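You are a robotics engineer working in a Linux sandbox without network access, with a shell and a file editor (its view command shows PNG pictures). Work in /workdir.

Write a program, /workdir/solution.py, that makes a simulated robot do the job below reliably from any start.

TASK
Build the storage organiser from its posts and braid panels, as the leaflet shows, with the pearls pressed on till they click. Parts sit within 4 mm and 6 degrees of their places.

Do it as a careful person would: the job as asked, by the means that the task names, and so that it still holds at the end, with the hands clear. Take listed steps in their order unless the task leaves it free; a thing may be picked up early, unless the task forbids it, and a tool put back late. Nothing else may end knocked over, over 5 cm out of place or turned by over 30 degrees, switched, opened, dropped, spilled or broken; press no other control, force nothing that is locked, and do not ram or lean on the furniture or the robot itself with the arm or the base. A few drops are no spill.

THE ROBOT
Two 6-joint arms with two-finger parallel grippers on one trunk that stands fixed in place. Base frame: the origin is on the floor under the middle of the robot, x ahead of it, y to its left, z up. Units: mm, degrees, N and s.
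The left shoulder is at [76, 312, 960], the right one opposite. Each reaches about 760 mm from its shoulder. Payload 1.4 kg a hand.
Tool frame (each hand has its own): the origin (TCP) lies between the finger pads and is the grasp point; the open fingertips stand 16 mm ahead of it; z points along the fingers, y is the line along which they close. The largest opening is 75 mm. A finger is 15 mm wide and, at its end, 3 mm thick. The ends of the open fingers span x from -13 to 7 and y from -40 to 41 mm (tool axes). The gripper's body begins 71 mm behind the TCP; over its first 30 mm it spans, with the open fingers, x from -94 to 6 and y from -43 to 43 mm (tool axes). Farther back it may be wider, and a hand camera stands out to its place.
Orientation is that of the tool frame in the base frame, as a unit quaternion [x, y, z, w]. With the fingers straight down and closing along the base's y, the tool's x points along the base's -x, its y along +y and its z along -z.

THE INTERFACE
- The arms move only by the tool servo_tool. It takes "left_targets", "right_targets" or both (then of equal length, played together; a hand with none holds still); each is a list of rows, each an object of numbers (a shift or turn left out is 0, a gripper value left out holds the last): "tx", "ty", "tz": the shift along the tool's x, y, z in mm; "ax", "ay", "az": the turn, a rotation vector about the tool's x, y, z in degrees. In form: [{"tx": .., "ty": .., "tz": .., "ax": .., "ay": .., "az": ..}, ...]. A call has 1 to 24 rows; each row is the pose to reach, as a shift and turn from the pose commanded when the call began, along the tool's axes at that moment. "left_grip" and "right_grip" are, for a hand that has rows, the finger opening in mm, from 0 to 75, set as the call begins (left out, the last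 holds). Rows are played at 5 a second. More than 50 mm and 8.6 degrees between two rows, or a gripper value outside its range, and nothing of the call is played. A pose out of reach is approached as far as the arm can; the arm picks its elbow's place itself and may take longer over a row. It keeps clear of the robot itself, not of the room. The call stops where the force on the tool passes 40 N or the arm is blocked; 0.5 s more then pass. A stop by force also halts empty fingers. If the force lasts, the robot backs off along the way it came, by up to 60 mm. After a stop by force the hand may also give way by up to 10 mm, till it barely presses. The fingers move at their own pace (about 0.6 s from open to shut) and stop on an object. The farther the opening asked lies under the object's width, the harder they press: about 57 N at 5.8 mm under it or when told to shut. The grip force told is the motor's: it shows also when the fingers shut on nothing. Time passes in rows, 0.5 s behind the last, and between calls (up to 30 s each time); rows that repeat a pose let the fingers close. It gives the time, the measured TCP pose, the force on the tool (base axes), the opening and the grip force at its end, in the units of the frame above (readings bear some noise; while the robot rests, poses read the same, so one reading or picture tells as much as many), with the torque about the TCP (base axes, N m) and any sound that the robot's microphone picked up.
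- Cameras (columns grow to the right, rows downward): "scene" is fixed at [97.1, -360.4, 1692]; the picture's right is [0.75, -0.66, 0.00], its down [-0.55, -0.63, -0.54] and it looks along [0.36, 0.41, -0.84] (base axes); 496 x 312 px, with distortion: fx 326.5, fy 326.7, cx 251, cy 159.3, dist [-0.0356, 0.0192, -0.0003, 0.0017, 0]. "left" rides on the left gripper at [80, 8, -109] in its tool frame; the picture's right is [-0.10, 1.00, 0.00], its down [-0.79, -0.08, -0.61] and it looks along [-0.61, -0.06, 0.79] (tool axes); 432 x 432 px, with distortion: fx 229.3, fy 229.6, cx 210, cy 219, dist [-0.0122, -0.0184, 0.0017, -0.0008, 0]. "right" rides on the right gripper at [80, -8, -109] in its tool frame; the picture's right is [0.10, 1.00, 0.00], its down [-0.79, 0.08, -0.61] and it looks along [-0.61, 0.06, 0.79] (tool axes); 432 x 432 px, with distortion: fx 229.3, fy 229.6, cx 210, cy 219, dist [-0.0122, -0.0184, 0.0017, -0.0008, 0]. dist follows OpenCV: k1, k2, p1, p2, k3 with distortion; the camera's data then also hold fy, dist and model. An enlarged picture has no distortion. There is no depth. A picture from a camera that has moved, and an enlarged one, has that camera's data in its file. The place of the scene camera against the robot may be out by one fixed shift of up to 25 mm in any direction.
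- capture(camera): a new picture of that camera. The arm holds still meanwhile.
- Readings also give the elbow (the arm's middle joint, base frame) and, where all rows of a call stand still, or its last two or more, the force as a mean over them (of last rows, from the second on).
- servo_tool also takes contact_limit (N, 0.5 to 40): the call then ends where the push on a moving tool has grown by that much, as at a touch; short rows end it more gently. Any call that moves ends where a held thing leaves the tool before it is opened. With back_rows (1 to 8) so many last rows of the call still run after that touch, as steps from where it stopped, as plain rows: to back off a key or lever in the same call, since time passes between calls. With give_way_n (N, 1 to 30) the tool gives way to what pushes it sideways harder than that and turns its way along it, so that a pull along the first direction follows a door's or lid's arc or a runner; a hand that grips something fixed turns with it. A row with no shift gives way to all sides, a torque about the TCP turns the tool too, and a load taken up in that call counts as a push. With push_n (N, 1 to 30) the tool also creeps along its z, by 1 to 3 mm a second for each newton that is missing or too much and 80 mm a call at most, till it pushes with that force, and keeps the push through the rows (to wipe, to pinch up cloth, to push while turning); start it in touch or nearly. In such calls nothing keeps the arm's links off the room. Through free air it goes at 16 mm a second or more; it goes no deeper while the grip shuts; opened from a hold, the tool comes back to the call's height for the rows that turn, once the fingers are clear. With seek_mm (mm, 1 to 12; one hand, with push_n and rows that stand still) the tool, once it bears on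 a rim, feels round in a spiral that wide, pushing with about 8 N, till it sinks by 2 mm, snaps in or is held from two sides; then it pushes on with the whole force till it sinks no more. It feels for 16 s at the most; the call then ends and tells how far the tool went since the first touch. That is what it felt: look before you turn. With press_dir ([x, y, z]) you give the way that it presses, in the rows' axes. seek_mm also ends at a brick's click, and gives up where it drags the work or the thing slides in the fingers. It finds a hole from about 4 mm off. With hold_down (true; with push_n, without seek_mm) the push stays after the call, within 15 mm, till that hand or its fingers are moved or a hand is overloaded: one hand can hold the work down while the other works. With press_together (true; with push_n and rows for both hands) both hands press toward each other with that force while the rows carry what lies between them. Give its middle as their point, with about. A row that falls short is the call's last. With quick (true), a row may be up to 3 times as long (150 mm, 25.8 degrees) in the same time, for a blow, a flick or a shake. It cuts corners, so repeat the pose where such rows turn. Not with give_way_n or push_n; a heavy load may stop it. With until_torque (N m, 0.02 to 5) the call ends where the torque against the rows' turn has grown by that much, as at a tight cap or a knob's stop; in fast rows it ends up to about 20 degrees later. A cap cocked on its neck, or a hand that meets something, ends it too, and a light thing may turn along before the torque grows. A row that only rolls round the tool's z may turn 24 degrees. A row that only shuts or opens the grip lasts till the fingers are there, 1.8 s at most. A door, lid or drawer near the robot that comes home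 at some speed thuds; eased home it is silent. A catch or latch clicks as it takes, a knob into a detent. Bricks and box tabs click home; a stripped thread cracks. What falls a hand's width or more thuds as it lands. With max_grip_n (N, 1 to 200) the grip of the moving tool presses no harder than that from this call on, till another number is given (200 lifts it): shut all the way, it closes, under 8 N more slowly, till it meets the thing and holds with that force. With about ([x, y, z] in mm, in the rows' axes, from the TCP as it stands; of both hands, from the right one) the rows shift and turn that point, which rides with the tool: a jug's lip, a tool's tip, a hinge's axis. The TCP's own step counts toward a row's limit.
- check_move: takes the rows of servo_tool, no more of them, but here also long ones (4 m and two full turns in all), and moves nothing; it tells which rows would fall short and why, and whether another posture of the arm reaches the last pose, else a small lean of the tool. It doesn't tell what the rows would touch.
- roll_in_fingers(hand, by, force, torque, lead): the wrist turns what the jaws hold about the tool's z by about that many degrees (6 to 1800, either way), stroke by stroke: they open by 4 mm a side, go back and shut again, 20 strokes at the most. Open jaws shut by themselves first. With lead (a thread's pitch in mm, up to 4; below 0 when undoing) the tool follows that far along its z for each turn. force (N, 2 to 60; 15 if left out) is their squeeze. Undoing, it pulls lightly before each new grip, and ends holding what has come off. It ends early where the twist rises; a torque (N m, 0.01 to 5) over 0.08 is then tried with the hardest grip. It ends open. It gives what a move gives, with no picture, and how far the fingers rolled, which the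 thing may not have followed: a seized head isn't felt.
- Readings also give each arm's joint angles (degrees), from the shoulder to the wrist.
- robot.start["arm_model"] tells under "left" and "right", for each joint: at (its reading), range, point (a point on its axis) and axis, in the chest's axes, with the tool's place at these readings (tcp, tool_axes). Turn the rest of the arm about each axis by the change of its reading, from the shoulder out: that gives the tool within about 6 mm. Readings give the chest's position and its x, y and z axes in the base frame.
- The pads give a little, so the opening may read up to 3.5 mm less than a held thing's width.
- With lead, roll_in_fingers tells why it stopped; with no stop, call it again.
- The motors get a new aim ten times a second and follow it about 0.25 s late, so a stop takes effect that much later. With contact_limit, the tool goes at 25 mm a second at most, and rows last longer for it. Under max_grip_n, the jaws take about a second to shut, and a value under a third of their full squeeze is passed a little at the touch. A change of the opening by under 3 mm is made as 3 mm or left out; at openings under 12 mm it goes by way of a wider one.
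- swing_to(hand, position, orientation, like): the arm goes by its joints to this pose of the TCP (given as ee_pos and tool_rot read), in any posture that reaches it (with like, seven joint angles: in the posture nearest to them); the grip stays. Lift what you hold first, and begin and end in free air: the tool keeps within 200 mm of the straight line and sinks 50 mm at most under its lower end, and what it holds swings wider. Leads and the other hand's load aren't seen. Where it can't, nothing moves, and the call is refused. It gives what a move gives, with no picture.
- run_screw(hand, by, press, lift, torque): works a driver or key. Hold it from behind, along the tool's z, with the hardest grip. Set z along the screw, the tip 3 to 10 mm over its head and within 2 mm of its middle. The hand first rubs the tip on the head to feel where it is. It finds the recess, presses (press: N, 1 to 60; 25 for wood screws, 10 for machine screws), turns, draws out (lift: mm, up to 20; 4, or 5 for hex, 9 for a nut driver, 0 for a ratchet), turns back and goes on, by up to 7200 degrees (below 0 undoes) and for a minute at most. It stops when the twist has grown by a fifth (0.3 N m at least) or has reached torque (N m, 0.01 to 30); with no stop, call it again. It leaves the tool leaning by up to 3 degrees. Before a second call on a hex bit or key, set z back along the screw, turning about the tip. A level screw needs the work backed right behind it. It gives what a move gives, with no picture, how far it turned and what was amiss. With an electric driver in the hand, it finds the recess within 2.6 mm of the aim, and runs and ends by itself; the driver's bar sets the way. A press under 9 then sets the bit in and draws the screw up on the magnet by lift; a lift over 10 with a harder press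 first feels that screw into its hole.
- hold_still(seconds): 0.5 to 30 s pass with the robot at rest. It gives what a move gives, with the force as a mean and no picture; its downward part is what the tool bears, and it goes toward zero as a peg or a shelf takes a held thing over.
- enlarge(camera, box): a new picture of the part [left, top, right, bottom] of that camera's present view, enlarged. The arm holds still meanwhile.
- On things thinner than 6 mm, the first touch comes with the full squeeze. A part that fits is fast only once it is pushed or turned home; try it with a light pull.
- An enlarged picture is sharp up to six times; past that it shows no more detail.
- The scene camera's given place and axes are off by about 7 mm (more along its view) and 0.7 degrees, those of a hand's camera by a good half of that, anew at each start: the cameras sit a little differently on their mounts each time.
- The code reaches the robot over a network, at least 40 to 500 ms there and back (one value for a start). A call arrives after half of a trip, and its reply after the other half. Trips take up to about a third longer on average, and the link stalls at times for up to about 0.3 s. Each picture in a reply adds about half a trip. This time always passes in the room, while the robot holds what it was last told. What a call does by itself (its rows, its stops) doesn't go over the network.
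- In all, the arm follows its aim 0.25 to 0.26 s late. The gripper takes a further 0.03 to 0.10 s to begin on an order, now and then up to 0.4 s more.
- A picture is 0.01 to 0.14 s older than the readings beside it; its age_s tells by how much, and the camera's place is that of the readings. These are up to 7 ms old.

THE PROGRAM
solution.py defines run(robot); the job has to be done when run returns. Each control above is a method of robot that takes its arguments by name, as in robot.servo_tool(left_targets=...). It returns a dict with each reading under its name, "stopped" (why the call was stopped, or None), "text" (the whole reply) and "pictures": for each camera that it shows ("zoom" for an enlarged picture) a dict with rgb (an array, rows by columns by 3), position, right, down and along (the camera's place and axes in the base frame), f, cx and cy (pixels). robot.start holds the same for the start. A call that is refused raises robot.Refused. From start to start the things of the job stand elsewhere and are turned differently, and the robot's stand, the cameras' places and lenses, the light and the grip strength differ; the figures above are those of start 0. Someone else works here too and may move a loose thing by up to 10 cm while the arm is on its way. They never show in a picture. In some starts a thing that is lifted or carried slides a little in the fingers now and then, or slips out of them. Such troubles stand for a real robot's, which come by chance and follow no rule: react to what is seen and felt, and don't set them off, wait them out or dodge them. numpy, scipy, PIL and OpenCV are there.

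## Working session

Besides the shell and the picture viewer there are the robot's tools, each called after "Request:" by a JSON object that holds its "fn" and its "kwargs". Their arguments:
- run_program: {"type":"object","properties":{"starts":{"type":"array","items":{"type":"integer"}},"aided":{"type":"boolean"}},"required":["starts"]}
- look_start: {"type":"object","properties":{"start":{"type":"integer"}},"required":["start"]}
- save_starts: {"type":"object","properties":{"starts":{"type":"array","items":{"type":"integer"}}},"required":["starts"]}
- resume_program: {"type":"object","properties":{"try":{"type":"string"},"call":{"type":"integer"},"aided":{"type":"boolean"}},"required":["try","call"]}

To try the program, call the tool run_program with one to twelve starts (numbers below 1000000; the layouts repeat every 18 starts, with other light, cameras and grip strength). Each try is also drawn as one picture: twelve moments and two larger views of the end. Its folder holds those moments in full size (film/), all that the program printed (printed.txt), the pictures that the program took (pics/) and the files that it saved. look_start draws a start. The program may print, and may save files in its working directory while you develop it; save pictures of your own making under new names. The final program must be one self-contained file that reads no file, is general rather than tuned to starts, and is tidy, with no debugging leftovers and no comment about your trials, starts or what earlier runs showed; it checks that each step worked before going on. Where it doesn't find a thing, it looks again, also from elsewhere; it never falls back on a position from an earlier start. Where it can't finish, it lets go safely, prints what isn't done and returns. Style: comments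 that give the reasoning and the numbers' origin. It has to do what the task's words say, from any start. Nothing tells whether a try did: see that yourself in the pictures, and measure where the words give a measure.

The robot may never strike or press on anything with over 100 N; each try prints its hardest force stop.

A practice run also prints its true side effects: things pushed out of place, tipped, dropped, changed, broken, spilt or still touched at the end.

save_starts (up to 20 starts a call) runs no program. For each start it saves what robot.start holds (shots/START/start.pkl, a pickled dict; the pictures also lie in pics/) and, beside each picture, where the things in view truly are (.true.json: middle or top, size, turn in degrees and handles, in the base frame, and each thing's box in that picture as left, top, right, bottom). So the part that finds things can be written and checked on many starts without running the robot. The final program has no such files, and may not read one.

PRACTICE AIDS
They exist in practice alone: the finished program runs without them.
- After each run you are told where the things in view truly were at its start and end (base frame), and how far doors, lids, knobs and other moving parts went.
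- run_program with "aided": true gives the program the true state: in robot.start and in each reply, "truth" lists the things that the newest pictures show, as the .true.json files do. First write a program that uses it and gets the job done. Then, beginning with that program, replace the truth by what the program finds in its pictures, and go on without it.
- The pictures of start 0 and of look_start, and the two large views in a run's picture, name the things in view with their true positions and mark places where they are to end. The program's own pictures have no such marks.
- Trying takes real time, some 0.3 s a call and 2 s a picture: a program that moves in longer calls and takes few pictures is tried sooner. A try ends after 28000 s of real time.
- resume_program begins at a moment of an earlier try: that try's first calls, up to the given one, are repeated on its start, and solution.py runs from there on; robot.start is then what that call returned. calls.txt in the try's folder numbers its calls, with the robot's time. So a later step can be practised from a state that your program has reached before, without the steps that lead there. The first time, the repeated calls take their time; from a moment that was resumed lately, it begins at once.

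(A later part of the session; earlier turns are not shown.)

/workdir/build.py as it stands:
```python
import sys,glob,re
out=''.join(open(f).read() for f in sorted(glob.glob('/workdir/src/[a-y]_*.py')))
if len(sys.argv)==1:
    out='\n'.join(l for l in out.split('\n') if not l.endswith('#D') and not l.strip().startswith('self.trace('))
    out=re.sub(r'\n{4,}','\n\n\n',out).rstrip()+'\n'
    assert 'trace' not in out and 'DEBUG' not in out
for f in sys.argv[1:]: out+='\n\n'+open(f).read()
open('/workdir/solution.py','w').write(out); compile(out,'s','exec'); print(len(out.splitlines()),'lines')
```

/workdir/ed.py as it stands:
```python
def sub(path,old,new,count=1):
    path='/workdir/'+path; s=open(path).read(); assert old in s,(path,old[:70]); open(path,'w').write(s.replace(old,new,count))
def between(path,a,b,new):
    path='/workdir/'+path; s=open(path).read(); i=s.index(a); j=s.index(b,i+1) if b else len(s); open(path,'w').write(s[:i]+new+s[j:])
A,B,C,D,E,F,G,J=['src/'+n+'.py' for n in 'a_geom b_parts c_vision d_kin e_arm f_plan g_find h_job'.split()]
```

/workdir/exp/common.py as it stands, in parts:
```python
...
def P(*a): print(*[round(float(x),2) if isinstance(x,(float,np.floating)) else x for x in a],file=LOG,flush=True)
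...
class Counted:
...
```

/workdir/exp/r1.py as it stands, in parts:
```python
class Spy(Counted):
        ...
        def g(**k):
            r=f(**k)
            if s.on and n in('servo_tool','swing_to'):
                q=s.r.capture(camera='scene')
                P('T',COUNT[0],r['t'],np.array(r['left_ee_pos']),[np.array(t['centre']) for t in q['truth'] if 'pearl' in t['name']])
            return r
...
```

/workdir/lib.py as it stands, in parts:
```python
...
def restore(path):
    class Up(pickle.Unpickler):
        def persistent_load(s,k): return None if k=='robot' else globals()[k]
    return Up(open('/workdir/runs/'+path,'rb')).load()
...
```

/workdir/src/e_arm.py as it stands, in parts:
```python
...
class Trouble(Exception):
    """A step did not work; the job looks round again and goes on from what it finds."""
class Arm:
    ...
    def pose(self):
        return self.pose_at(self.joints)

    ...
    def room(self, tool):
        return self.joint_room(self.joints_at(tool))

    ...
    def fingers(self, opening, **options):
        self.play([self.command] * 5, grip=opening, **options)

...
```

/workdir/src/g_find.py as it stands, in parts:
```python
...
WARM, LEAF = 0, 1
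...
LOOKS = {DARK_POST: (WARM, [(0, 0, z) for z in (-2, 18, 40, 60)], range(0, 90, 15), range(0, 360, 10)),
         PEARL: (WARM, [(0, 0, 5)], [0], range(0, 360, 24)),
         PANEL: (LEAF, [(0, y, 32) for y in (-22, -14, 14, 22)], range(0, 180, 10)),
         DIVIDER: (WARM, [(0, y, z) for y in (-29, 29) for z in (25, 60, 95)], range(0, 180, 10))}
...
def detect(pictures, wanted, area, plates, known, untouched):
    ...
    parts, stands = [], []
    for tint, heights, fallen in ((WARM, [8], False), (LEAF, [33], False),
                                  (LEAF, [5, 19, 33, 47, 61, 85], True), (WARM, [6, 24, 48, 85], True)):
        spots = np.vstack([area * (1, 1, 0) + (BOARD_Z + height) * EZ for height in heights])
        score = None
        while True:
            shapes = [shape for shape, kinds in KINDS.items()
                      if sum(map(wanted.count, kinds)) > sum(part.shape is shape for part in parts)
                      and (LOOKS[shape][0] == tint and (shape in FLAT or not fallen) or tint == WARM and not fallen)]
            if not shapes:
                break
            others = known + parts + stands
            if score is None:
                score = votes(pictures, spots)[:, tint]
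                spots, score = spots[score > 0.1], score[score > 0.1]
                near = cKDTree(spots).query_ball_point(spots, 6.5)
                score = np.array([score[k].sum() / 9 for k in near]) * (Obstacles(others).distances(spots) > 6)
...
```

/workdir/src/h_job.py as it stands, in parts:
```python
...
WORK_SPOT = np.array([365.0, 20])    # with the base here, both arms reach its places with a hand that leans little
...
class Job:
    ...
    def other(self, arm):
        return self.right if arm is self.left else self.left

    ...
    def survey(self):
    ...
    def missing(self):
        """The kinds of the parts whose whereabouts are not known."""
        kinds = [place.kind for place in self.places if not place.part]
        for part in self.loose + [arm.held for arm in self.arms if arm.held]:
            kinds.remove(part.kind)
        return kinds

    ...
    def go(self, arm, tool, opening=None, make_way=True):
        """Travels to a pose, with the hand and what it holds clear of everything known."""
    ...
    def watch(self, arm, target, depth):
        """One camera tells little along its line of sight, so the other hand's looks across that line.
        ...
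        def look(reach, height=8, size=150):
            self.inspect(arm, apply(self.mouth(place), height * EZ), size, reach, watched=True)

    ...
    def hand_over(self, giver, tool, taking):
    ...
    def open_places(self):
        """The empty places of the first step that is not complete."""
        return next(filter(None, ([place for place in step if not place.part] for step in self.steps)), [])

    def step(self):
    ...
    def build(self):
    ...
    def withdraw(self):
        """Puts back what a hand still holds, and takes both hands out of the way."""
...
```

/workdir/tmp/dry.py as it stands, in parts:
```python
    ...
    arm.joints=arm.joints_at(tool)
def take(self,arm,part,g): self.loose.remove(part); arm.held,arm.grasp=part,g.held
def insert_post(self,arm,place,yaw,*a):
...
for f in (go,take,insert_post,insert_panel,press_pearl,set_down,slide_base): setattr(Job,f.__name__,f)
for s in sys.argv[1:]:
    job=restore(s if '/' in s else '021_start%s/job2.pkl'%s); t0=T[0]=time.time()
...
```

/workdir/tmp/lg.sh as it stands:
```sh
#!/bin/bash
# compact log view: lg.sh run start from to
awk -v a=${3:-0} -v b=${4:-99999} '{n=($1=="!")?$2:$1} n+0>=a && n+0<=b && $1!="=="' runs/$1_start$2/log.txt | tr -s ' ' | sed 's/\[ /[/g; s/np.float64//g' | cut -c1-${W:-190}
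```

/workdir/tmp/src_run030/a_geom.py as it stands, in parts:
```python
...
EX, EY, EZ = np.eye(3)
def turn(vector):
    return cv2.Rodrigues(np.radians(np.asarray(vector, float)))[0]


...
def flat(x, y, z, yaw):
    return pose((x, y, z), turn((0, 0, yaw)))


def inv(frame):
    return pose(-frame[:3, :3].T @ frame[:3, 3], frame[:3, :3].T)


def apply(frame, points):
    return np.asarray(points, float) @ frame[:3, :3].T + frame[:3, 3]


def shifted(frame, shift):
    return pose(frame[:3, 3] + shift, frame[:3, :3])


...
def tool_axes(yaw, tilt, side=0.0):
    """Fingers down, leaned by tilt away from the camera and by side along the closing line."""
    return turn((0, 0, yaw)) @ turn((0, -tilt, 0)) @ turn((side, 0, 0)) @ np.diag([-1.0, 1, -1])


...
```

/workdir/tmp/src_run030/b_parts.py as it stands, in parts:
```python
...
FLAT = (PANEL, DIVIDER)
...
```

```bash
cd /workdir; python3 - <<'E'
from ed import *
sub(G,"(LOOKS[shape][0] == tint and (shape in FLAT or not fallen) or tint == WARM and not fallen)]","(tint == WARM and not fallen or shape in FLAT and LOOKS[shape][0] == tint)]")
s=open('tmp/dry.py').read()
s=s[:s.index('for s in sys.argv')]+'''def hand_over(self,g,tool,tk):
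    t=self.other(g); t.held,t.grasp,g.held=g.held,tk.held,None; self.carrying=t,tk,self.insert_panel
Job.hand_over=hand_over
import glob,os
for s in sys.argv[1:]:
    f=min(glob.glob('runs/030_start%s/state*.pkl'%s),key=lambda f:int(f.split('state')[1][:-4]))[5:]
    job=restore(f); t0=T[0]=time.time()
    if os.environ.get('OFF'):
        for k in (1,-1): job.calibration.errors[k].values[3]=float(os.environ['OFF'])
    print(s,job.base.pose[:2,3].round(),job.missing()); job.missing=lambda:[]
    try:
        while job.open_places(): job.step()
    except (Stuck,Trouble,IndexError) as e: print('STUCK',e)
    print('  time',round(time.time()-t0))
'''
s=s.replace("arm.held,arm.grasp=part,g.held","arm.held,arm.grasp=part,g.held; part.stand=None")
open('tmp/dry.py','w').write(s)
E
nproc; timeout 60 python3 tmp/f1.py -d 030_start21/find460.pkl; for s in 20 21 24 29 32 34 35 19; do (OFF=4 timeout 500 python3 tmp/dry.py $s > tmp/dry$s.txt 2>&1 &) ; done; sleep 200; for s in 20 21 24 29 32 34 35 19; do head -1 tmp/dry$s.txt; grep -E "STUCK|Error|time|slide|hand_over|cost ([6-9][0-9]|[0-9]{3})" tmp/dry$s.txt; done
```

```text
2
030_start21/find460.pkl ['green panel'] 8s 51 spots
   green panel [427.2 -66.1 762.1] x [ 0.01  0.29 -0.96] y [-1.    0.08  0.01] low 0.1 share 0.68
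20 [550.   2.] []
   slide [410.   2.]
   pearl [426. 343. 759.] 88 left set_down cost 76 tilt 19 skew 0 [431. 378.] 12s
   pearl [715. 292. 753.] 88 left set_down cost 94 tilt 45 skew 0 [430. 407.] 3s
  time 126
21 [552.  99.] []
   slide [417.  69.]
  time 128
24 [552.  51.] []
   slide [412.  41.]
   pearl [414. 263. 760.] 88 left set_down cost 74 tilt 19 skew 0 [422. 414.] 21s
   pearl [428. 319. 760.] 88 left set_down cost 74 tilt 19 skew 0 [435. 368.] 8s
  time 122
29 [501. 102.] []
   pearl [339. 230. 760.] 88 left set_down cost 82 tilt 0 skew 0 [390. 480.] 16s
   slide [366.  77.]
  time 101
32 [501. -48.] []
   slide [366. -13.]
   pearl [497. 359. 762.] 87 left set_down cost 74 tilt 19 skew 0 [444. 344.] 14s
   pearl [636. 177. 749.] 87 left set_down cost 81 tilt 29 skew 0 [442. 344.] 5s
  time 124
34 [502.  48.] []
   pearl [347. 114. 762.] 87 left set_down cost 82 tilt 19 skew 0 [496. 441.] 16s
   slide [367.  23.]
  time 87
35 [503.  47.] []
   slide [368.  22.]
   pearl [569. 447. 760.] 87 left set_down cost 73 tilt 19 skew 0 [418. 424.] 22s
   pearl [459. 239. 760.] 88 left set_down cost 89 tilt 45 skew 0 [414. 438.] 6s
  time 140
19 [502.  99.] []
   slide [367.  74.]
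   pearl [461. 386. 759.] 89 left set_down cost 81 tilt 29 skew 0 [398. 475.] 18s
   pearl [463. 265. 759.] 88 left set_down cost 86 tilt 19 skew 0 [398. 475.] 6s
  time 129
```

View /workdir/tmp/f_21_find460.jpg

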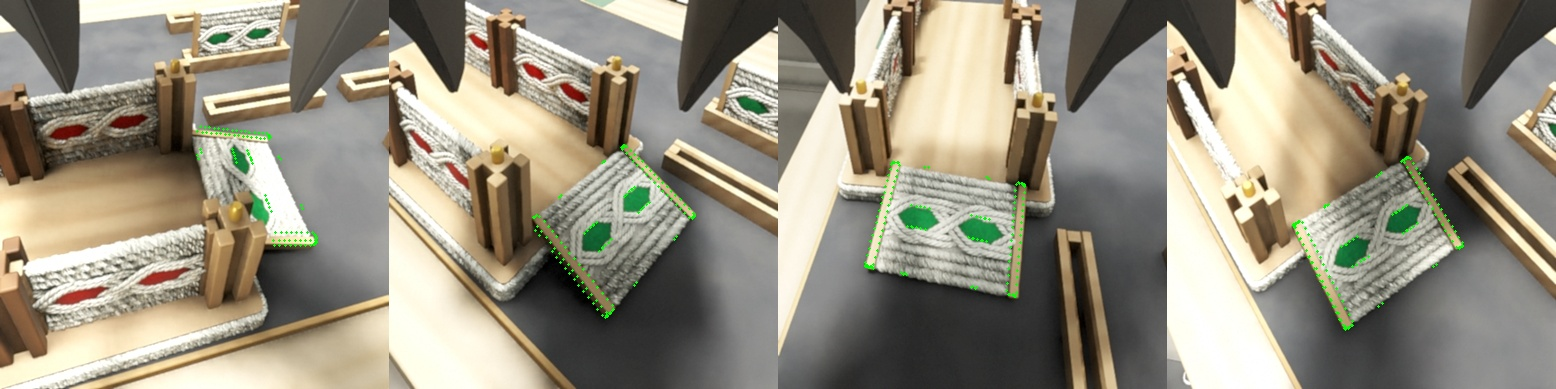

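```bash
cd /workdir; cat > exp/drop.py <<'E'
# development only: drop flat parts on purpose, to practise the recovery
import random
def test_drop(self,arm,spot,lean):
    frame=flat(spot[0],spot[1],spot[2],random.choice([0,0,90,45,-45])+random.uniform(-15,15))
    tools=[frame@flat(0,0,0,y)@pose(rot=turn((0,lean,0)))@inv(arm.grasp) for y in (0,180,90,270)]
    tool=next((t for t in tools if arm.room(t)>3),None)
    if tool is None: tool=arm.pose
    self.go(arm,tool); P('   DROP',COUNT[0],arm.held.kind,(arm.pose@arm.grasp)[:3,3],lean)
    arm.fingers(40); arm.fingers(0)
    raise Trouble('dropped on purpose')
E
cat > exp/d1.py <<'E'
def run(robot):
    job=Job(Counted(robot)); job.survey(); job.slide_to=None
    random.seed(int(job.base.pose[0,3]*100))
    shift=np.r_[WORK_SPOT+(30,0)-job.base.pose[:2,3],0]
    for p in job.places: p.frame=shifted(p.frame,job.base.pose[:3,:3].T@shift)
    job.loose=[p for p in job.loose]; 
    order=[job.steps[1],job.steps[3],job.steps[2]]; state=dict(n=0)
    job.open_places=lambda: order[min(state['n']//2,2)] if COUNT[0]<300 else []
    def fake(self,arm,place,yaw):
        if state['n']%2:
            tool=pose((380,0,900),tool_axes(-30*arm.side,18)); self.go(arm,tool)
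            try:
                self.watch(arm,apply(arm.pose@arm.grasp,30*EZ),10); pics=[a.look(apply(arm.pose@arm.grasp,30*EZ),200) for a in (arm,self.other(arm))]
                arm.held.pose=arm.pose@arm.grasp; b=arm.held.pose; self.trace('held',pics,[arm.held])
            except Trouble as e: P('nowatch')
        state['n']+=1
        b=self.base.pose[:3,3]; spot=random.choice([(b[0]-130,b[1]-100),(b[0]-140,b[1]),(b[0]-130,b[1]-200),(b[0]-30,b[1]-125),(b[0]-70,b[1]-40)])
        test_drop(self,arm,(*spot,870),random.choice([-1,1])*random.uniform(12,35))
    Job.insert_panel=fake; Job.review=lambda s:None
    Job.__getstate__=lambda s:{k:v for k,v in s.__dict__.items() if k!='open_places'}|dict(carrying=None)
    _built=Job.built; _f=Job.find
    global detect
    _d=detect; detect=lambda *a:_d(*a[:-1],False)
    try: job.build()
    except Stuck as e: P('STUCK',e); print('STUCK',e)
    job.withdraw()
E
python3 build.py exp/common.py exp/drop.py exp/d1.py; python3 -c "import solution"
```

```text
2616 lines
```

Request:
{"fn": "run_program", "kwargs": {"starts": [0,1,3,8,14]}}

```text
start 0: the program crashed; ended at 166 s after 115 calls; force stops 0; side effects: none; picture: runs/032_start0/film.png
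truly, at the start (base frame, mm): organiser base middle [500.0, 0.0, 757.0], turned -90.0 degrees; corner post middle [550.0, 411.0, 792.0], turned 36.0 degrees; corner post middle [649.0, 318.0, 783.0], turned -102.0 degrees; dark post middle [426.0, 285.0, 788.0], turned -13.0 degrees; dark post middle [504.0, 392.0, 788.0], turned -25.0 degrees; corner post middle [331.0, 265.0, 792.0], turned 146.0 degrees; corner post middle [611.0, 387.0, 792.0], turned 40.0 degrees; braid panel middle [580.0, -210.0, 780.0], turned -90.0 degrees; braid panel middle [515.0, -335.0, 780.0], turned -90.0 degrees; braid panel middle [450.0, -210.0, 780.0], turned -90.0 degrees; braid panel middle [385.0, -335.0, 780.0], turned -90.0 degrees; braid panel middle [450.0, -335.0, 780.0], turned -90.0 degrees; braid panel middle [515.0, -210.0, 780.0], turned -90.0 degrees; handle divider middle [580.0, -335.0, 803.0], turned -90.0 degrees; pearl finial middle [441.0, 429.0, 761.0], turned 15.0 degrees; pearl finial middle [501.0, 348.0, 761.0], turned 123.0 degrees
truly, at the end (base frame, mm): organiser base middle [500.0, 0.0, 757.0], turned -90.0 degrees; corner post middle [550.0, 411.0, 792.0], turned 36.0 degrees; corner post middle [649.0, 318.0, 783.0], turned -102.0 degrees; dark post middle [426.0, 285.0, 788.0], turned -13.0 degrees; dark post middle [504.0, 392.0, 788.0], turned -25.0 degrees; corner post middle [331.0, 265.0, 792.0], turned 146.0 degrees; corner post middle [611.0, 387.0, 792.0], turned 40.0 degrees; braid panel middle [580.0, -210.0, 780.0], turned -90.0 degrees; braid panel middle [515.0, -335.0, 780.0], turned -90.0 degrees; braid panel middle [450.0, -210.0, 780.0], turned -90.0 degrees; braid panel middle [368.0, -134.0, 752.0], turned 175.0 degrees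; braid panel middle [450.0, -335.0, 780.0], turned -90.0 degrees; braid panel middle [515.0, -210.0, 780.0], turned -90.0 degrees; handle divider middle [580.0, -335.0, 803.0], turned -90.0 degrees; pearl finial middle [441.0, 429.0, 761.0], turned 15.0 degrees; pearl finial middle [501.0, 348.0, 761.0], turned 123.0 degrees
Traceback (most recent call last):
  File "solution.py", line 2614, in run
    try: job.build()
         ~~~~~~~~~^^
  File "solution.py", line 2489, in build
    self.step()
    ~~~~~~~~~^^
  File "solution.py", line 2426, in step
    self.advance([part for part in self.loose if any(part.kind == place.kind for place in places)], places)
    ~~~~~~~~~~~~^^^^^^^^^^^^^^^^^^^^^^^^^^^^^^^^^^^^^^^^^^^^^^^^^^^^^^^^^^^^^^^^^^^^^^^^^^^^^^^^^^^^^^^^^^^
  File "solution.py", line 2395, in advance
    self.trace("PLAN", None, [], part.kind, apply(part.pose, part.shape.centre).round(), int(lean_of(part.pose)), arm.name, finish.__name__, "cost %d tilt %d skew %d" % (cost, lean_of(grasp.tool @ pose(rot=turn((180, 0, 0)))), grasp.skew), grasp.goal[0].frame[:2, 3] if finish != self.set_down else grasp.goal[1][:2, 3].round())
                                                                                                                                                                                                                                                ^^^^^^^^^^^^^^^^^^^
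AttributeError: 'numpy.ndarray' object has no attribute 'frame'. Did you mean: 'trace'?

start 1: the program crashed; ended at 403 s after 207 calls; force stops 0; side effects: none; picture: runs/032_start1/film.png
truly, at the start (base frame, mm): organiser base middle [500.0, 100.0, 757.0], turned -90.0 degrees; corner post middle [635.0, 345.0, 783.0], turned 62.0 degrees; corner post middle [329.0, 387.0, 792.0], turned -52.0 degrees; dark post middle [660.0, 395.0, 779.0], turned 23.0 degrees; dark post middle [369.0, 255.0, 788.0], turned -157.0 degrees; corner post middle [395.0, 417.0, 792.0], turned -24.0 degrees; corner post middle [355.0, 477.0, 792.0], turned 177.0 degrees; braid panel middle [580.0, -110.0, 780.0], turned -90.0 degrees; braid panel middle [515.0, -235.0, 780.0], turned -90.0 degrees; braid panel middle [450.0, -110.0, 780.0], turned -90.0 degrees; braid panel middle [385.0, -235.0, 780.0], turned -90.0 degrees; braid panel middle [450.0, -235.0, 780.0], turned -90.0 degrees; braid panel middle [515.0, -110.0, 780.0], turned -90.0 degrees; handle divider middle [580.0, -235.0, 803.0], turned -90.0 degrees; pearl finial middle [317.0, 319.0, 761.0], turned 75.0 degrees; pearl finial middle [657.0, 438.0, 752.0], turned 155.0 degrees
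truly, at the end (base frame, mm): organiser base middle [500.0, 100.0, 757.0], turned -90.0 degrees; corner post middle [635.0, 345.0, 783.0], turned 62.0 degrees; corner post middle [329.0, 387.0, 792.0], turned -52.0 degrees; dark post middle [660.0, 395.0, 779.0], turned 23.0 degrees; dark post middle [369.0, 255.0, 788.0], turned -157.0 degrees; corner post middle [395.0, 417.0, 792.0], turned -24.0 degrees; corner post middle [355.0, 477.0, 792.0], turned 177.0 degrees; braid panel middle [580.0, -110.0, 780.0], turned -90.0 degrees; braid panel middle [386.0, -119.0, 752.0], turned -152.0 degrees; braid panel middle [450.0, -111.0, 780.0], turned -90.0 degrees; braid panel middle [385.0, 83.0, 760.0], turned -132.0 degrees; braid panel middle [450.0, -235.0, 780.0], turned -90.0 degrees; braid panel middle [514.0, -110.0, 780.0], turned -90.0 degrees; handle divider middle [488.0, -45.0, 794.0], turned -159.0 degrees; pearl finial middle [317.0, 319.0, 761.0], turned 75.0 degrees; pearl finial middle [657.0, 438.0, 752.0], turned 155.0 degrees
Traceback (most recent call last):
  File "solution.py", line 2614, in run
    try: job.build()
         ~~~~~~~~~^^
  File "solution.py", line 2489, in build
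    self.step()
    ~~~~~~~~~^^
  File "solution.py", line 2426, in step
    self.advance([part for part in self.loose if any(part.kind == place.kind for place in places)], places)
    ~~~~~~~~~~~~^^^^^^^^^^^^^^^^^^^^^^^^^^^^^^^^^^^^^^^^^^^^^^^^^^^^^^^^^^^^^^^^^^^^^^^^^^^^^^^^^^^^^^^^^^^
  File "solution.py", line 2395, in advance
    self.trace("PLAN", None, [], part.kind, apply(part.pose, part.shape.centre).round(), int(lean_of(part.pose)), arm.name, finish.__name__, "cost %d tilt %d skew %d" % (cost, lean_of(grasp.tool @ pose(rot=turn((180, 0, 0)))), grasp.skew), grasp.goal[0].frame[:2, 3] if finish != self.set_down else grasp.goal[1][:2, 3].round())
                                                                                                                                                                                                                                                ^^^^^^^^^^^^^^^^^^^
AttributeError: 'numpy.ndarray' object has no attribute 'frame'. Did you mean: 'trace'?

start 3: the program crashed; ended at 165 s after 116 calls; force stops 0; side effects: none; picture: runs/032_start3/film.png
truly, at the start (base frame, mm): organiser base middle [550.0, 100.0, 757.0], turned -90.0 degrees; corner post middle [699.0, 406.0, 783.0], turned -164.0 degrees; corner post middle [542.0, 481.0, 792.0], turned 158.0 degrees; dark post middle [378.0, 310.0, 788.0], turned -105.0 degrees; dark post middle [454.0, 321.0, 788.0], turned -81.0 degrees; corner post middle [405.0, 503.0, 792.0], turned -71.0 degrees; corner post middle [505.0, 359.0, 792.0], turned 12.0 degrees; braid panel middle [630.0, -110.0, 780.0], turned -90.0 degrees; braid panel middle [565.0, -235.0, 780.0], turned -90.0 degrees; braid panel middle [500.0, -110.0, 780.0],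 turned -90.0 degrees; braid panel middle [435.0, -235.0, 780.0], turned -90.0 degrees; braid panel middle [500.0, -235.0, 780.0], turned -90.0 degrees; braid panel middle [565.0, -110.0, 780.0], turned -90.0 degrees; handle divider middle [630.0, -235.0, 803.0], turned -90.0 degrees; pearl finial middle [412.0, 455.0, 761.0], turned 151.0 degrees; pearl finial middle [465.0, 484.0, 761.0], turned -101.0 degrees
truly, at the end (base frame, mm): organiser base middle [550.0, 100.0, 757.0], turned -90.0 degrees; corner post middle [699.0, 406.0, 783.0], turned -164.0 degrees; corner post middle [542.0, 481.0, 792.0], turned 158.0 degrees; dark post middle [378.0, 310.0, 788.0], turned -105.0 degrees; dark post middle [454.0, 321.0, 788.0], turned -81.0 degrees; corner post middle [405.0, 503.0, 792.0], turned -71.0 degrees; corner post middle [505.0, 359.0, 792.0], turned 12.0 degrees; braid panel middle [630.0, -110.0, 780.0], turned -90.0 degrees; braid panel middle [565.0, -235.0, 780.0], turned -90.0 degrees; braid panel middle [500.0, -110.0, 780.0], turned -90.0 degrees; braid panel middle [440.0, 111.0, 752.0], turned -77.0 degrees; braid panel middle [500.0, -235.0, 780.0], turned -90.0 degrees; braid panel middle [565.0, -110.0, 780.0], turned -90.0 degrees; handle divider middle [630.0, -235.0, 803.0], turned -90.0 degrees; pearl finial middle [412.0, 455.0, 761.0], turned 151.0 degrees; pearl finial middle [465.0, 484.0, 761.0], turned -101.0 degrees
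Traceback (most recent call last):
  File "solution.py", line 2614, in run
    try: job.build()
         ~~~~~~~~~^^
  File "solution.py", line 2489, in build
    self.step()
    ~~~~~~~~~^^
  File "solution.py", line 2426, in step
    self.advance([part for part in self.loose if any(part.kind == place.kind for place in places)], places)
    ~~~~~~~~~~~~^^^^^^^^^^^^^^^^^^^^^^^^^^^^^^^^^^^^^^^^^^^^^^^^^^^^^^^^^^^^^^^^^^^^^^^^^^^^^^^^^^^^^^^^^^^
  File "solution.py", line 2395, in advance
    self.trace("PLAN", None, [], part.kind, apply(part.pose, part.shape.centre).round(), int(lean_of(part.pose)), arm.name, finish.__name__, "cost %d tilt %d skew %d" % (cost, lean_of(grasp.tool @ pose(rot=turn((180, 0, 0)))), grasp.skew), grasp.goal[0].frame[:2, 3] if finish != self.set_down else grasp.goal[1][:2, 3].round())
                                                                                                                                                                                                                                                ^^^^^^^^^^^^^^^^^^^
AttributeError: 'numpy.ndarray' object has no attribute 'frame'. Did you mean: 'trace'?

start 8: the program crashed; ended at 155 s after 116 calls; force stops 0; side effects: none; picture: runs/032_start8/film.png
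truly, at the start (base frame, mm): organiser base middle [500.0, 50.0, 757.0], turned -90.0 degrees; corner post middle [451.0, 444.0, 792.0], turned -8.0 degrees; corner post middle [400.0, 387.0, 792.0], turned 95.0 degrees; dark post middle [531.0, 416.0, 788.0], turned -155.0 degrees; dark post middle [409.0, 244.0, 788.0], turned 170.0 degrees; corner post middle [597.0, 453.0, 792.0], turned 90.0 degrees; corner post middle [326.0, 151.0, 792.0], turned -96.0 degrees; braid panel middle [580.0, -160.0, 780.0], turned -90.0 degrees; braid panel middle [515.0, -285.0, 780.0], turned -90.0 degrees; braid panel middle [450.0, -160.0, 780.0], turned -90.0 degrees; braid panel middle [385.0, -285.0, 780.0], turned -90.0 degrees; braid panel middle [450.0, -285.0, 780.0], turned -90.0 degrees; braid panel middle [515.0, -160.0, 780.0], turned -90.0 degrees; handle divider middle [580.0, -285.0, 803.0], turned -90.0 degrees; pearl finial middle [396.0, 105.0, 761.0], turned -52.0 degrees; pearl finial middle [342.0, 336.0, 761.0], turned 119.0 degrees
truly, at the end (base frame, mm): organiser base middle [500.0, 50.0, 757.0], turned -90.0 degrees; corner post middle [451.0, 444.0, 792.0], turned -8.0 degrees; corner post middle [400.0, 387.0, 792.0], turned 95.0 degrees; dark post middle [531.0, 416.0, 788.0], turned -155.0 degrees; dark post middle [409.0, 244.0, 788.0], turned 170.0 degrees; corner post middle [597.0, 453.0, 792.0], turned 90.0 degrees; corner post middle [326.0, 151.0, 792.0], turned -96.0 degrees; braid panel middle [580.0, -160.0, 780.0], turned -90.0 degrees; braid panel middle [515.0, -285.0, 780.0], turned -90.0 degrees; braid panel middle [450.0, -160.0, 780.0], turned -90.0 degrees; braid panel middle [431.0, 3.0, 768.0], turned -150.0 degrees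; braid panel middle [450.0, -285.0, 780.0], turned -90.0 degrees; braid panel middle [515.0, -160.0, 780.0], turned -90.0 degrees; handle divider middle [580.0, -285.0, 803.0], turned -90.0 degrees; pearl finial middle [396.0, 105.0, 761.0], turned -52.0 degrees; pearl finial middle [342.0, 336.0, 761.0], turned 119.0 degrees
Traceback (most recent call last):
  File "solution.py", line 2614, in run
    try: job.build()
         ~~~~~~~~~^^
  File "solution.py", line 2489, in build
    self.step()
    ~~~~~~~~~^^
  File "solution.py", line 2426, in step
    self.advance([part for part in self.loose if any(part.kind == place.kind for place in places)], places)
    ~~~~~~~~~~~~^^^^^^^^^^^^^^^^^^^^^^^^^^^^^^^^^^^^^^^^^^^^^^^^^^^^^^^^^^^^^^^^^^^^^^^^^^^^^^^^^^^^^^^^^^^
  File "solution.py", line 2395, in advance
    self.trace("PLAN", None, [], part.kind, apply(part.pose, part.shape.centre).round(), int(lean_of(part.pose)), arm.name, finish.__name__, "cost %d tilt %d skew %d" % (cost, lean_of(grasp.tool @ pose(rot=turn((180, 0, 0)))), grasp.skew), grasp.goal[0].frame[:2, 3] if finish != self.set_down else grasp.goal[1][:2, 3].round())
                                                                                                                                                                                                                                                ^^^^^^^^^^^^^^^^^^^
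AttributeError: 'numpy.ndarray' object has no attribute 'frame'. Did you mean: 'trace'?

start 14: the program crashed; ended at 142 s after 115 calls; force stops 0; side effects: none; picture: runs/032_start14/film.png
truly, at the start (base frame, mm): organiser base middle [500.0, -50.0, 757.0], turned -90.0 degrees; corner post middle [314.0, 201.0, 792.0], turned 127.0 degrees; corner post middle [630.0, 262.0, 783.0], turned -23.0 degrees; dark post middle [534.0, 313.0, 788.0], turned 122.0 degrees; dark post middle [606.0, -6.0, 788.0], turned 98.0 degrees; corner post middle [381.0, 180.0, 792.0], turned 37.0 degrees; corner post middle [346.0, 110.0, 792.0], turned 65.0 degrees; braid panel middle [580.0, -260.0, 780.0], turned -90.0 degrees; braid panel middle [515.0, -385.0, 780.0], turned -90.0 degrees; braid panel middle [450.0, -260.0, 780.0], turned -90.0 degrees; braid panel middle [385.0, -385.0, 780.0], turned -90.0 degrees; braid panel middle [450.0, -385.0, 780.0], turned -90.0 degrees; braid panel middle [515.0, -260.0, 780.0], turned -90.0 degrees; handle divider middle [580.0, -385.0, 803.0], turned -90.0 degrees; pearl finial middle [328.0, 317.0, 761.0], turned -154.0 degrees; pearl finial middle [496.0, 356.0, 761.0], turned 94.0 degrees
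truly, at the end (base frame, mm): organiser base middle [500.0, -50.0, 757.0], turned -90.0 degrees; corner post middle [314.0, 201.0, 792.0], turned 127.0 degrees; corner post middle [630.0, 262.0, 783.0], turned -23.0 degrees; dark post middle [534.0, 313.0, 788.0], turned 122.0 degrees; dark post middle [606.0, -6.0, 788.0], turned 98.0 degrees; corner post middle [381.0, 180.0, 792.0], turned 37.0 degrees; corner post middle [346.0, 110.0, 792.0], turned 65.0 degrees; braid panel middle [580.0, -260.0, 780.0], turned -90.0 degrees; braid panel middle [515.0, -385.0, 780.0], turned -90.0 degrees; braid panel middle [450.0, -260.0, 780.0], turned -90.0 degrees; braid panel middle [363.0, -18.0, 752.0], turned -1.0 degrees; braid panel middle [450.0, -385.0, 780.0], turned -90.0 degrees; braid panel middle [515.0, -260.0, 780.0], turned -90.0 degrees; handle divider middle [580.0, -385.0, 803.0], turned -90.0 degrees; pearl finial middle [328.0, 317.0, 761.0], turned -154.0 degrees; pearl finial middle [496.0, 356.0, 761.0], turned 94.0 degrees
Traceback (most recent call last):
  File "solution.py", line 2614, in run
    try: job.build()
         ~~~~~~~~~^^
  File "solution.py", line 2489, in build
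    self.step()
    ~~~~~~~~~^^
  File "solution.py", line 2426, in step
    self.advance([part for part in self.loose if any(part.kind == place.kind for place in places)], places)
    ~~~~~~~~~~~~^^^^^^^^^^^^^^^^^^^^^^^^^^^^^^^^^^^^^^^^^^^^^^^^^^^^^^^^^^^^^^^^^^^^^^^^^^^^^^^^^^^^^^^^^^^
  File "solution.py", line 2395, in advance
    self.trace("PLAN", None, [], part.kind, apply(part.pose, part.shape.centre).round(), int(lean_of(part.pose)), arm.name, finish.__name__, "cost %d tilt %d skew %d" % (cost, lean_of(grasp.tool @ pose(rot=turn((180, 0, 0)))), grasp.skew), grasp.goal[0].frame[:2, 3] if finish != self.set_down else grasp.goal[1][:2, 3].round())
                                                                                                                                                                                                                                                ^^^^^^^^^^^^^^^^^^^
AttributeError: 'numpy.ndarray' object has no attribute 'frame'. Did you mean: 'trace'?
```

```bash
cd /workdir; python3 - <<'E'
from ed import *
sub(J,"grasp.goal[0].frame[:2, 3] if finish != self.set_down else grasp.goal[1][:2, 3].round())","getattr(grasp.goal[0], \"frame\", grasp.goal[0])[:2, 3].round(), grasp.width)")
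E
for s in 0 3 8 14; do grep -E "DROP|found" runs/032_start$s/log.txt | tail -2 | cut -c1-150; done; W=150 tmp/lg.sh 032 1 85 210 | grep -v "^ *!"
```

```text
   DROP 100 red panel [369.5 -99.6 868.9] 31.3
   115 found [('red panel', [368.0, -133.0, 753.0], 90)] []
   DROP 98 red panel [411.5 101.  868.6] -20.8
   116 found [('red panel', [559.0, -238.0, 784.0], 70)] []
   DROP 99 red panel [429.5   9.8 869.7] -17.62
   116 found [('red panel', [432.0, 2.0, 767.0], 97)] []
   DROP 100 red panel [359.7 -49.6 869.2] -25.07
   115 found [('red panel', [363.0, -16.0, 753.0], 90)] []
 90 found [('pearl', [463.0, 265.0, 759.0], 88), ('light post', [639.0, 344.0, 782.0], 0), ('pearl', [461.0, 386.0, 759.0], 89), ('light post', [332.0
 90 PLAN red panel [387. -236. 780.] 1 right fake cost 4 tilt 32 skew 0 [-56.6 -29.3]
 94 refind 0.81 171 [-3.9 0.7 -3.2 -0.6 1.5 -0.2]
 97 took red panel 5.6 [-0.2 0.5 1.1 -0.2 0.1 0.2]
 102 TROUBLE dropped on purpose
 103 LOST red panel [404.9 59.7 908.2]
 105 TROUBLE the way is out of the left arm's reach
 118 found [('red panel', [516.0, -238.0, 781.0], 2)] []
 118 PLAN red panel [516. -238. 781.] 2 right fake cost 4 tilt 32 skew 0 [-56.6 -29.3]
 122 refind 0.72 83 [5.5 4.2 0. 0. -0.4 -0.4]
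 125 took red panel 5.6 [0.6 1.6 1.8 -0.1 0. -0.1]
 131 TROUBLE dropped on purpose
 132 LOST red panel [362.6 -90.7 913.4]
 144 found [('red panel', [387.0, -121.0, 751.0], 89)] []
 144 PLAN divider [584. -236. 802.] 0 right fake cost 28 tilt 19 skew 14 [-106.6 -79.3]
 147 refind 0.64 147 [-2.8 -1.7 -0.5 -0.2 0.9 -0.6]
 150 eased 6.2 [-6.1 -0.7 -17.7 -0.4 -0.1 0.2] None
 152 took divider 5.9 [0.5 3.5 3.1 -0.4 -0. 0.1]
 157 TROUBLE dropped on purpose
 158 LOST divider [439.8 16. 942.1]
 159 TROUBLE the way is out of the left arm's reach
 172 gone red panel [517.8 -237.7 780. ]
 172 found [('divider', [280.0, -392.0, 793.0], 0), ('red panel', [514.0, -114.0, 781.0], 173)] []
 172 PLAN divider [280. -392. 793.] 0 right fake cost 0 tilt 17 skew 0 [-106.6 -79.3]
 175 refind 0.39 80 [-4.1 -12.1 -0.1 -0. 0. 0.5]
 176 refind 0.49 100 [-4.1 -24. 0.3 -0. 0. 0.4]
 176 TROUBLE the divider is not where it was
 190 gone divider [280.3 -392.1 793.5]
 190 found [('divider', [276.0, -598.0, 792.0], 0)] []
 190 PLAN divider [276. -598. 792.] 0 right fake cost 0 tilt 18 skew 0 [-106.6 -79.3]
 193 refind 0.47 95 [-11.9 -8. -0.3 0. 0.5 0.9]
 194 refind 0.56 114 [-0.2 -17. -0.5 0. 0.1 2.6]
 194 TROUBLE the divider is not where it was
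 207 gone divider [275.6 -598.5 791.7]
 207 found [('divider', [288.0, -728.0, 806.0], 117)] []
```

```bash
cd /workdir && wc -l src/*.py && ls runs | tail -20
```

```text
   135 src/a_geom.py
   185 src/b_parts.py
   295 src/c_vision.py
   203 src/d_kin.py
   172 src/e_arm.py
   243 src/f_plan.py
   350 src/g_find.py
   937 src/h_job.py
  2520 total
028_start9
029_start0
030_start19
030_start20
030_start21
030_start23
030_start24
030_start28
030_start29
030_start30
030_start31
030_start32
030_start34
030_start35
031_start30
032_start0
032_start1
032_start14
032_start3
032_start8
```

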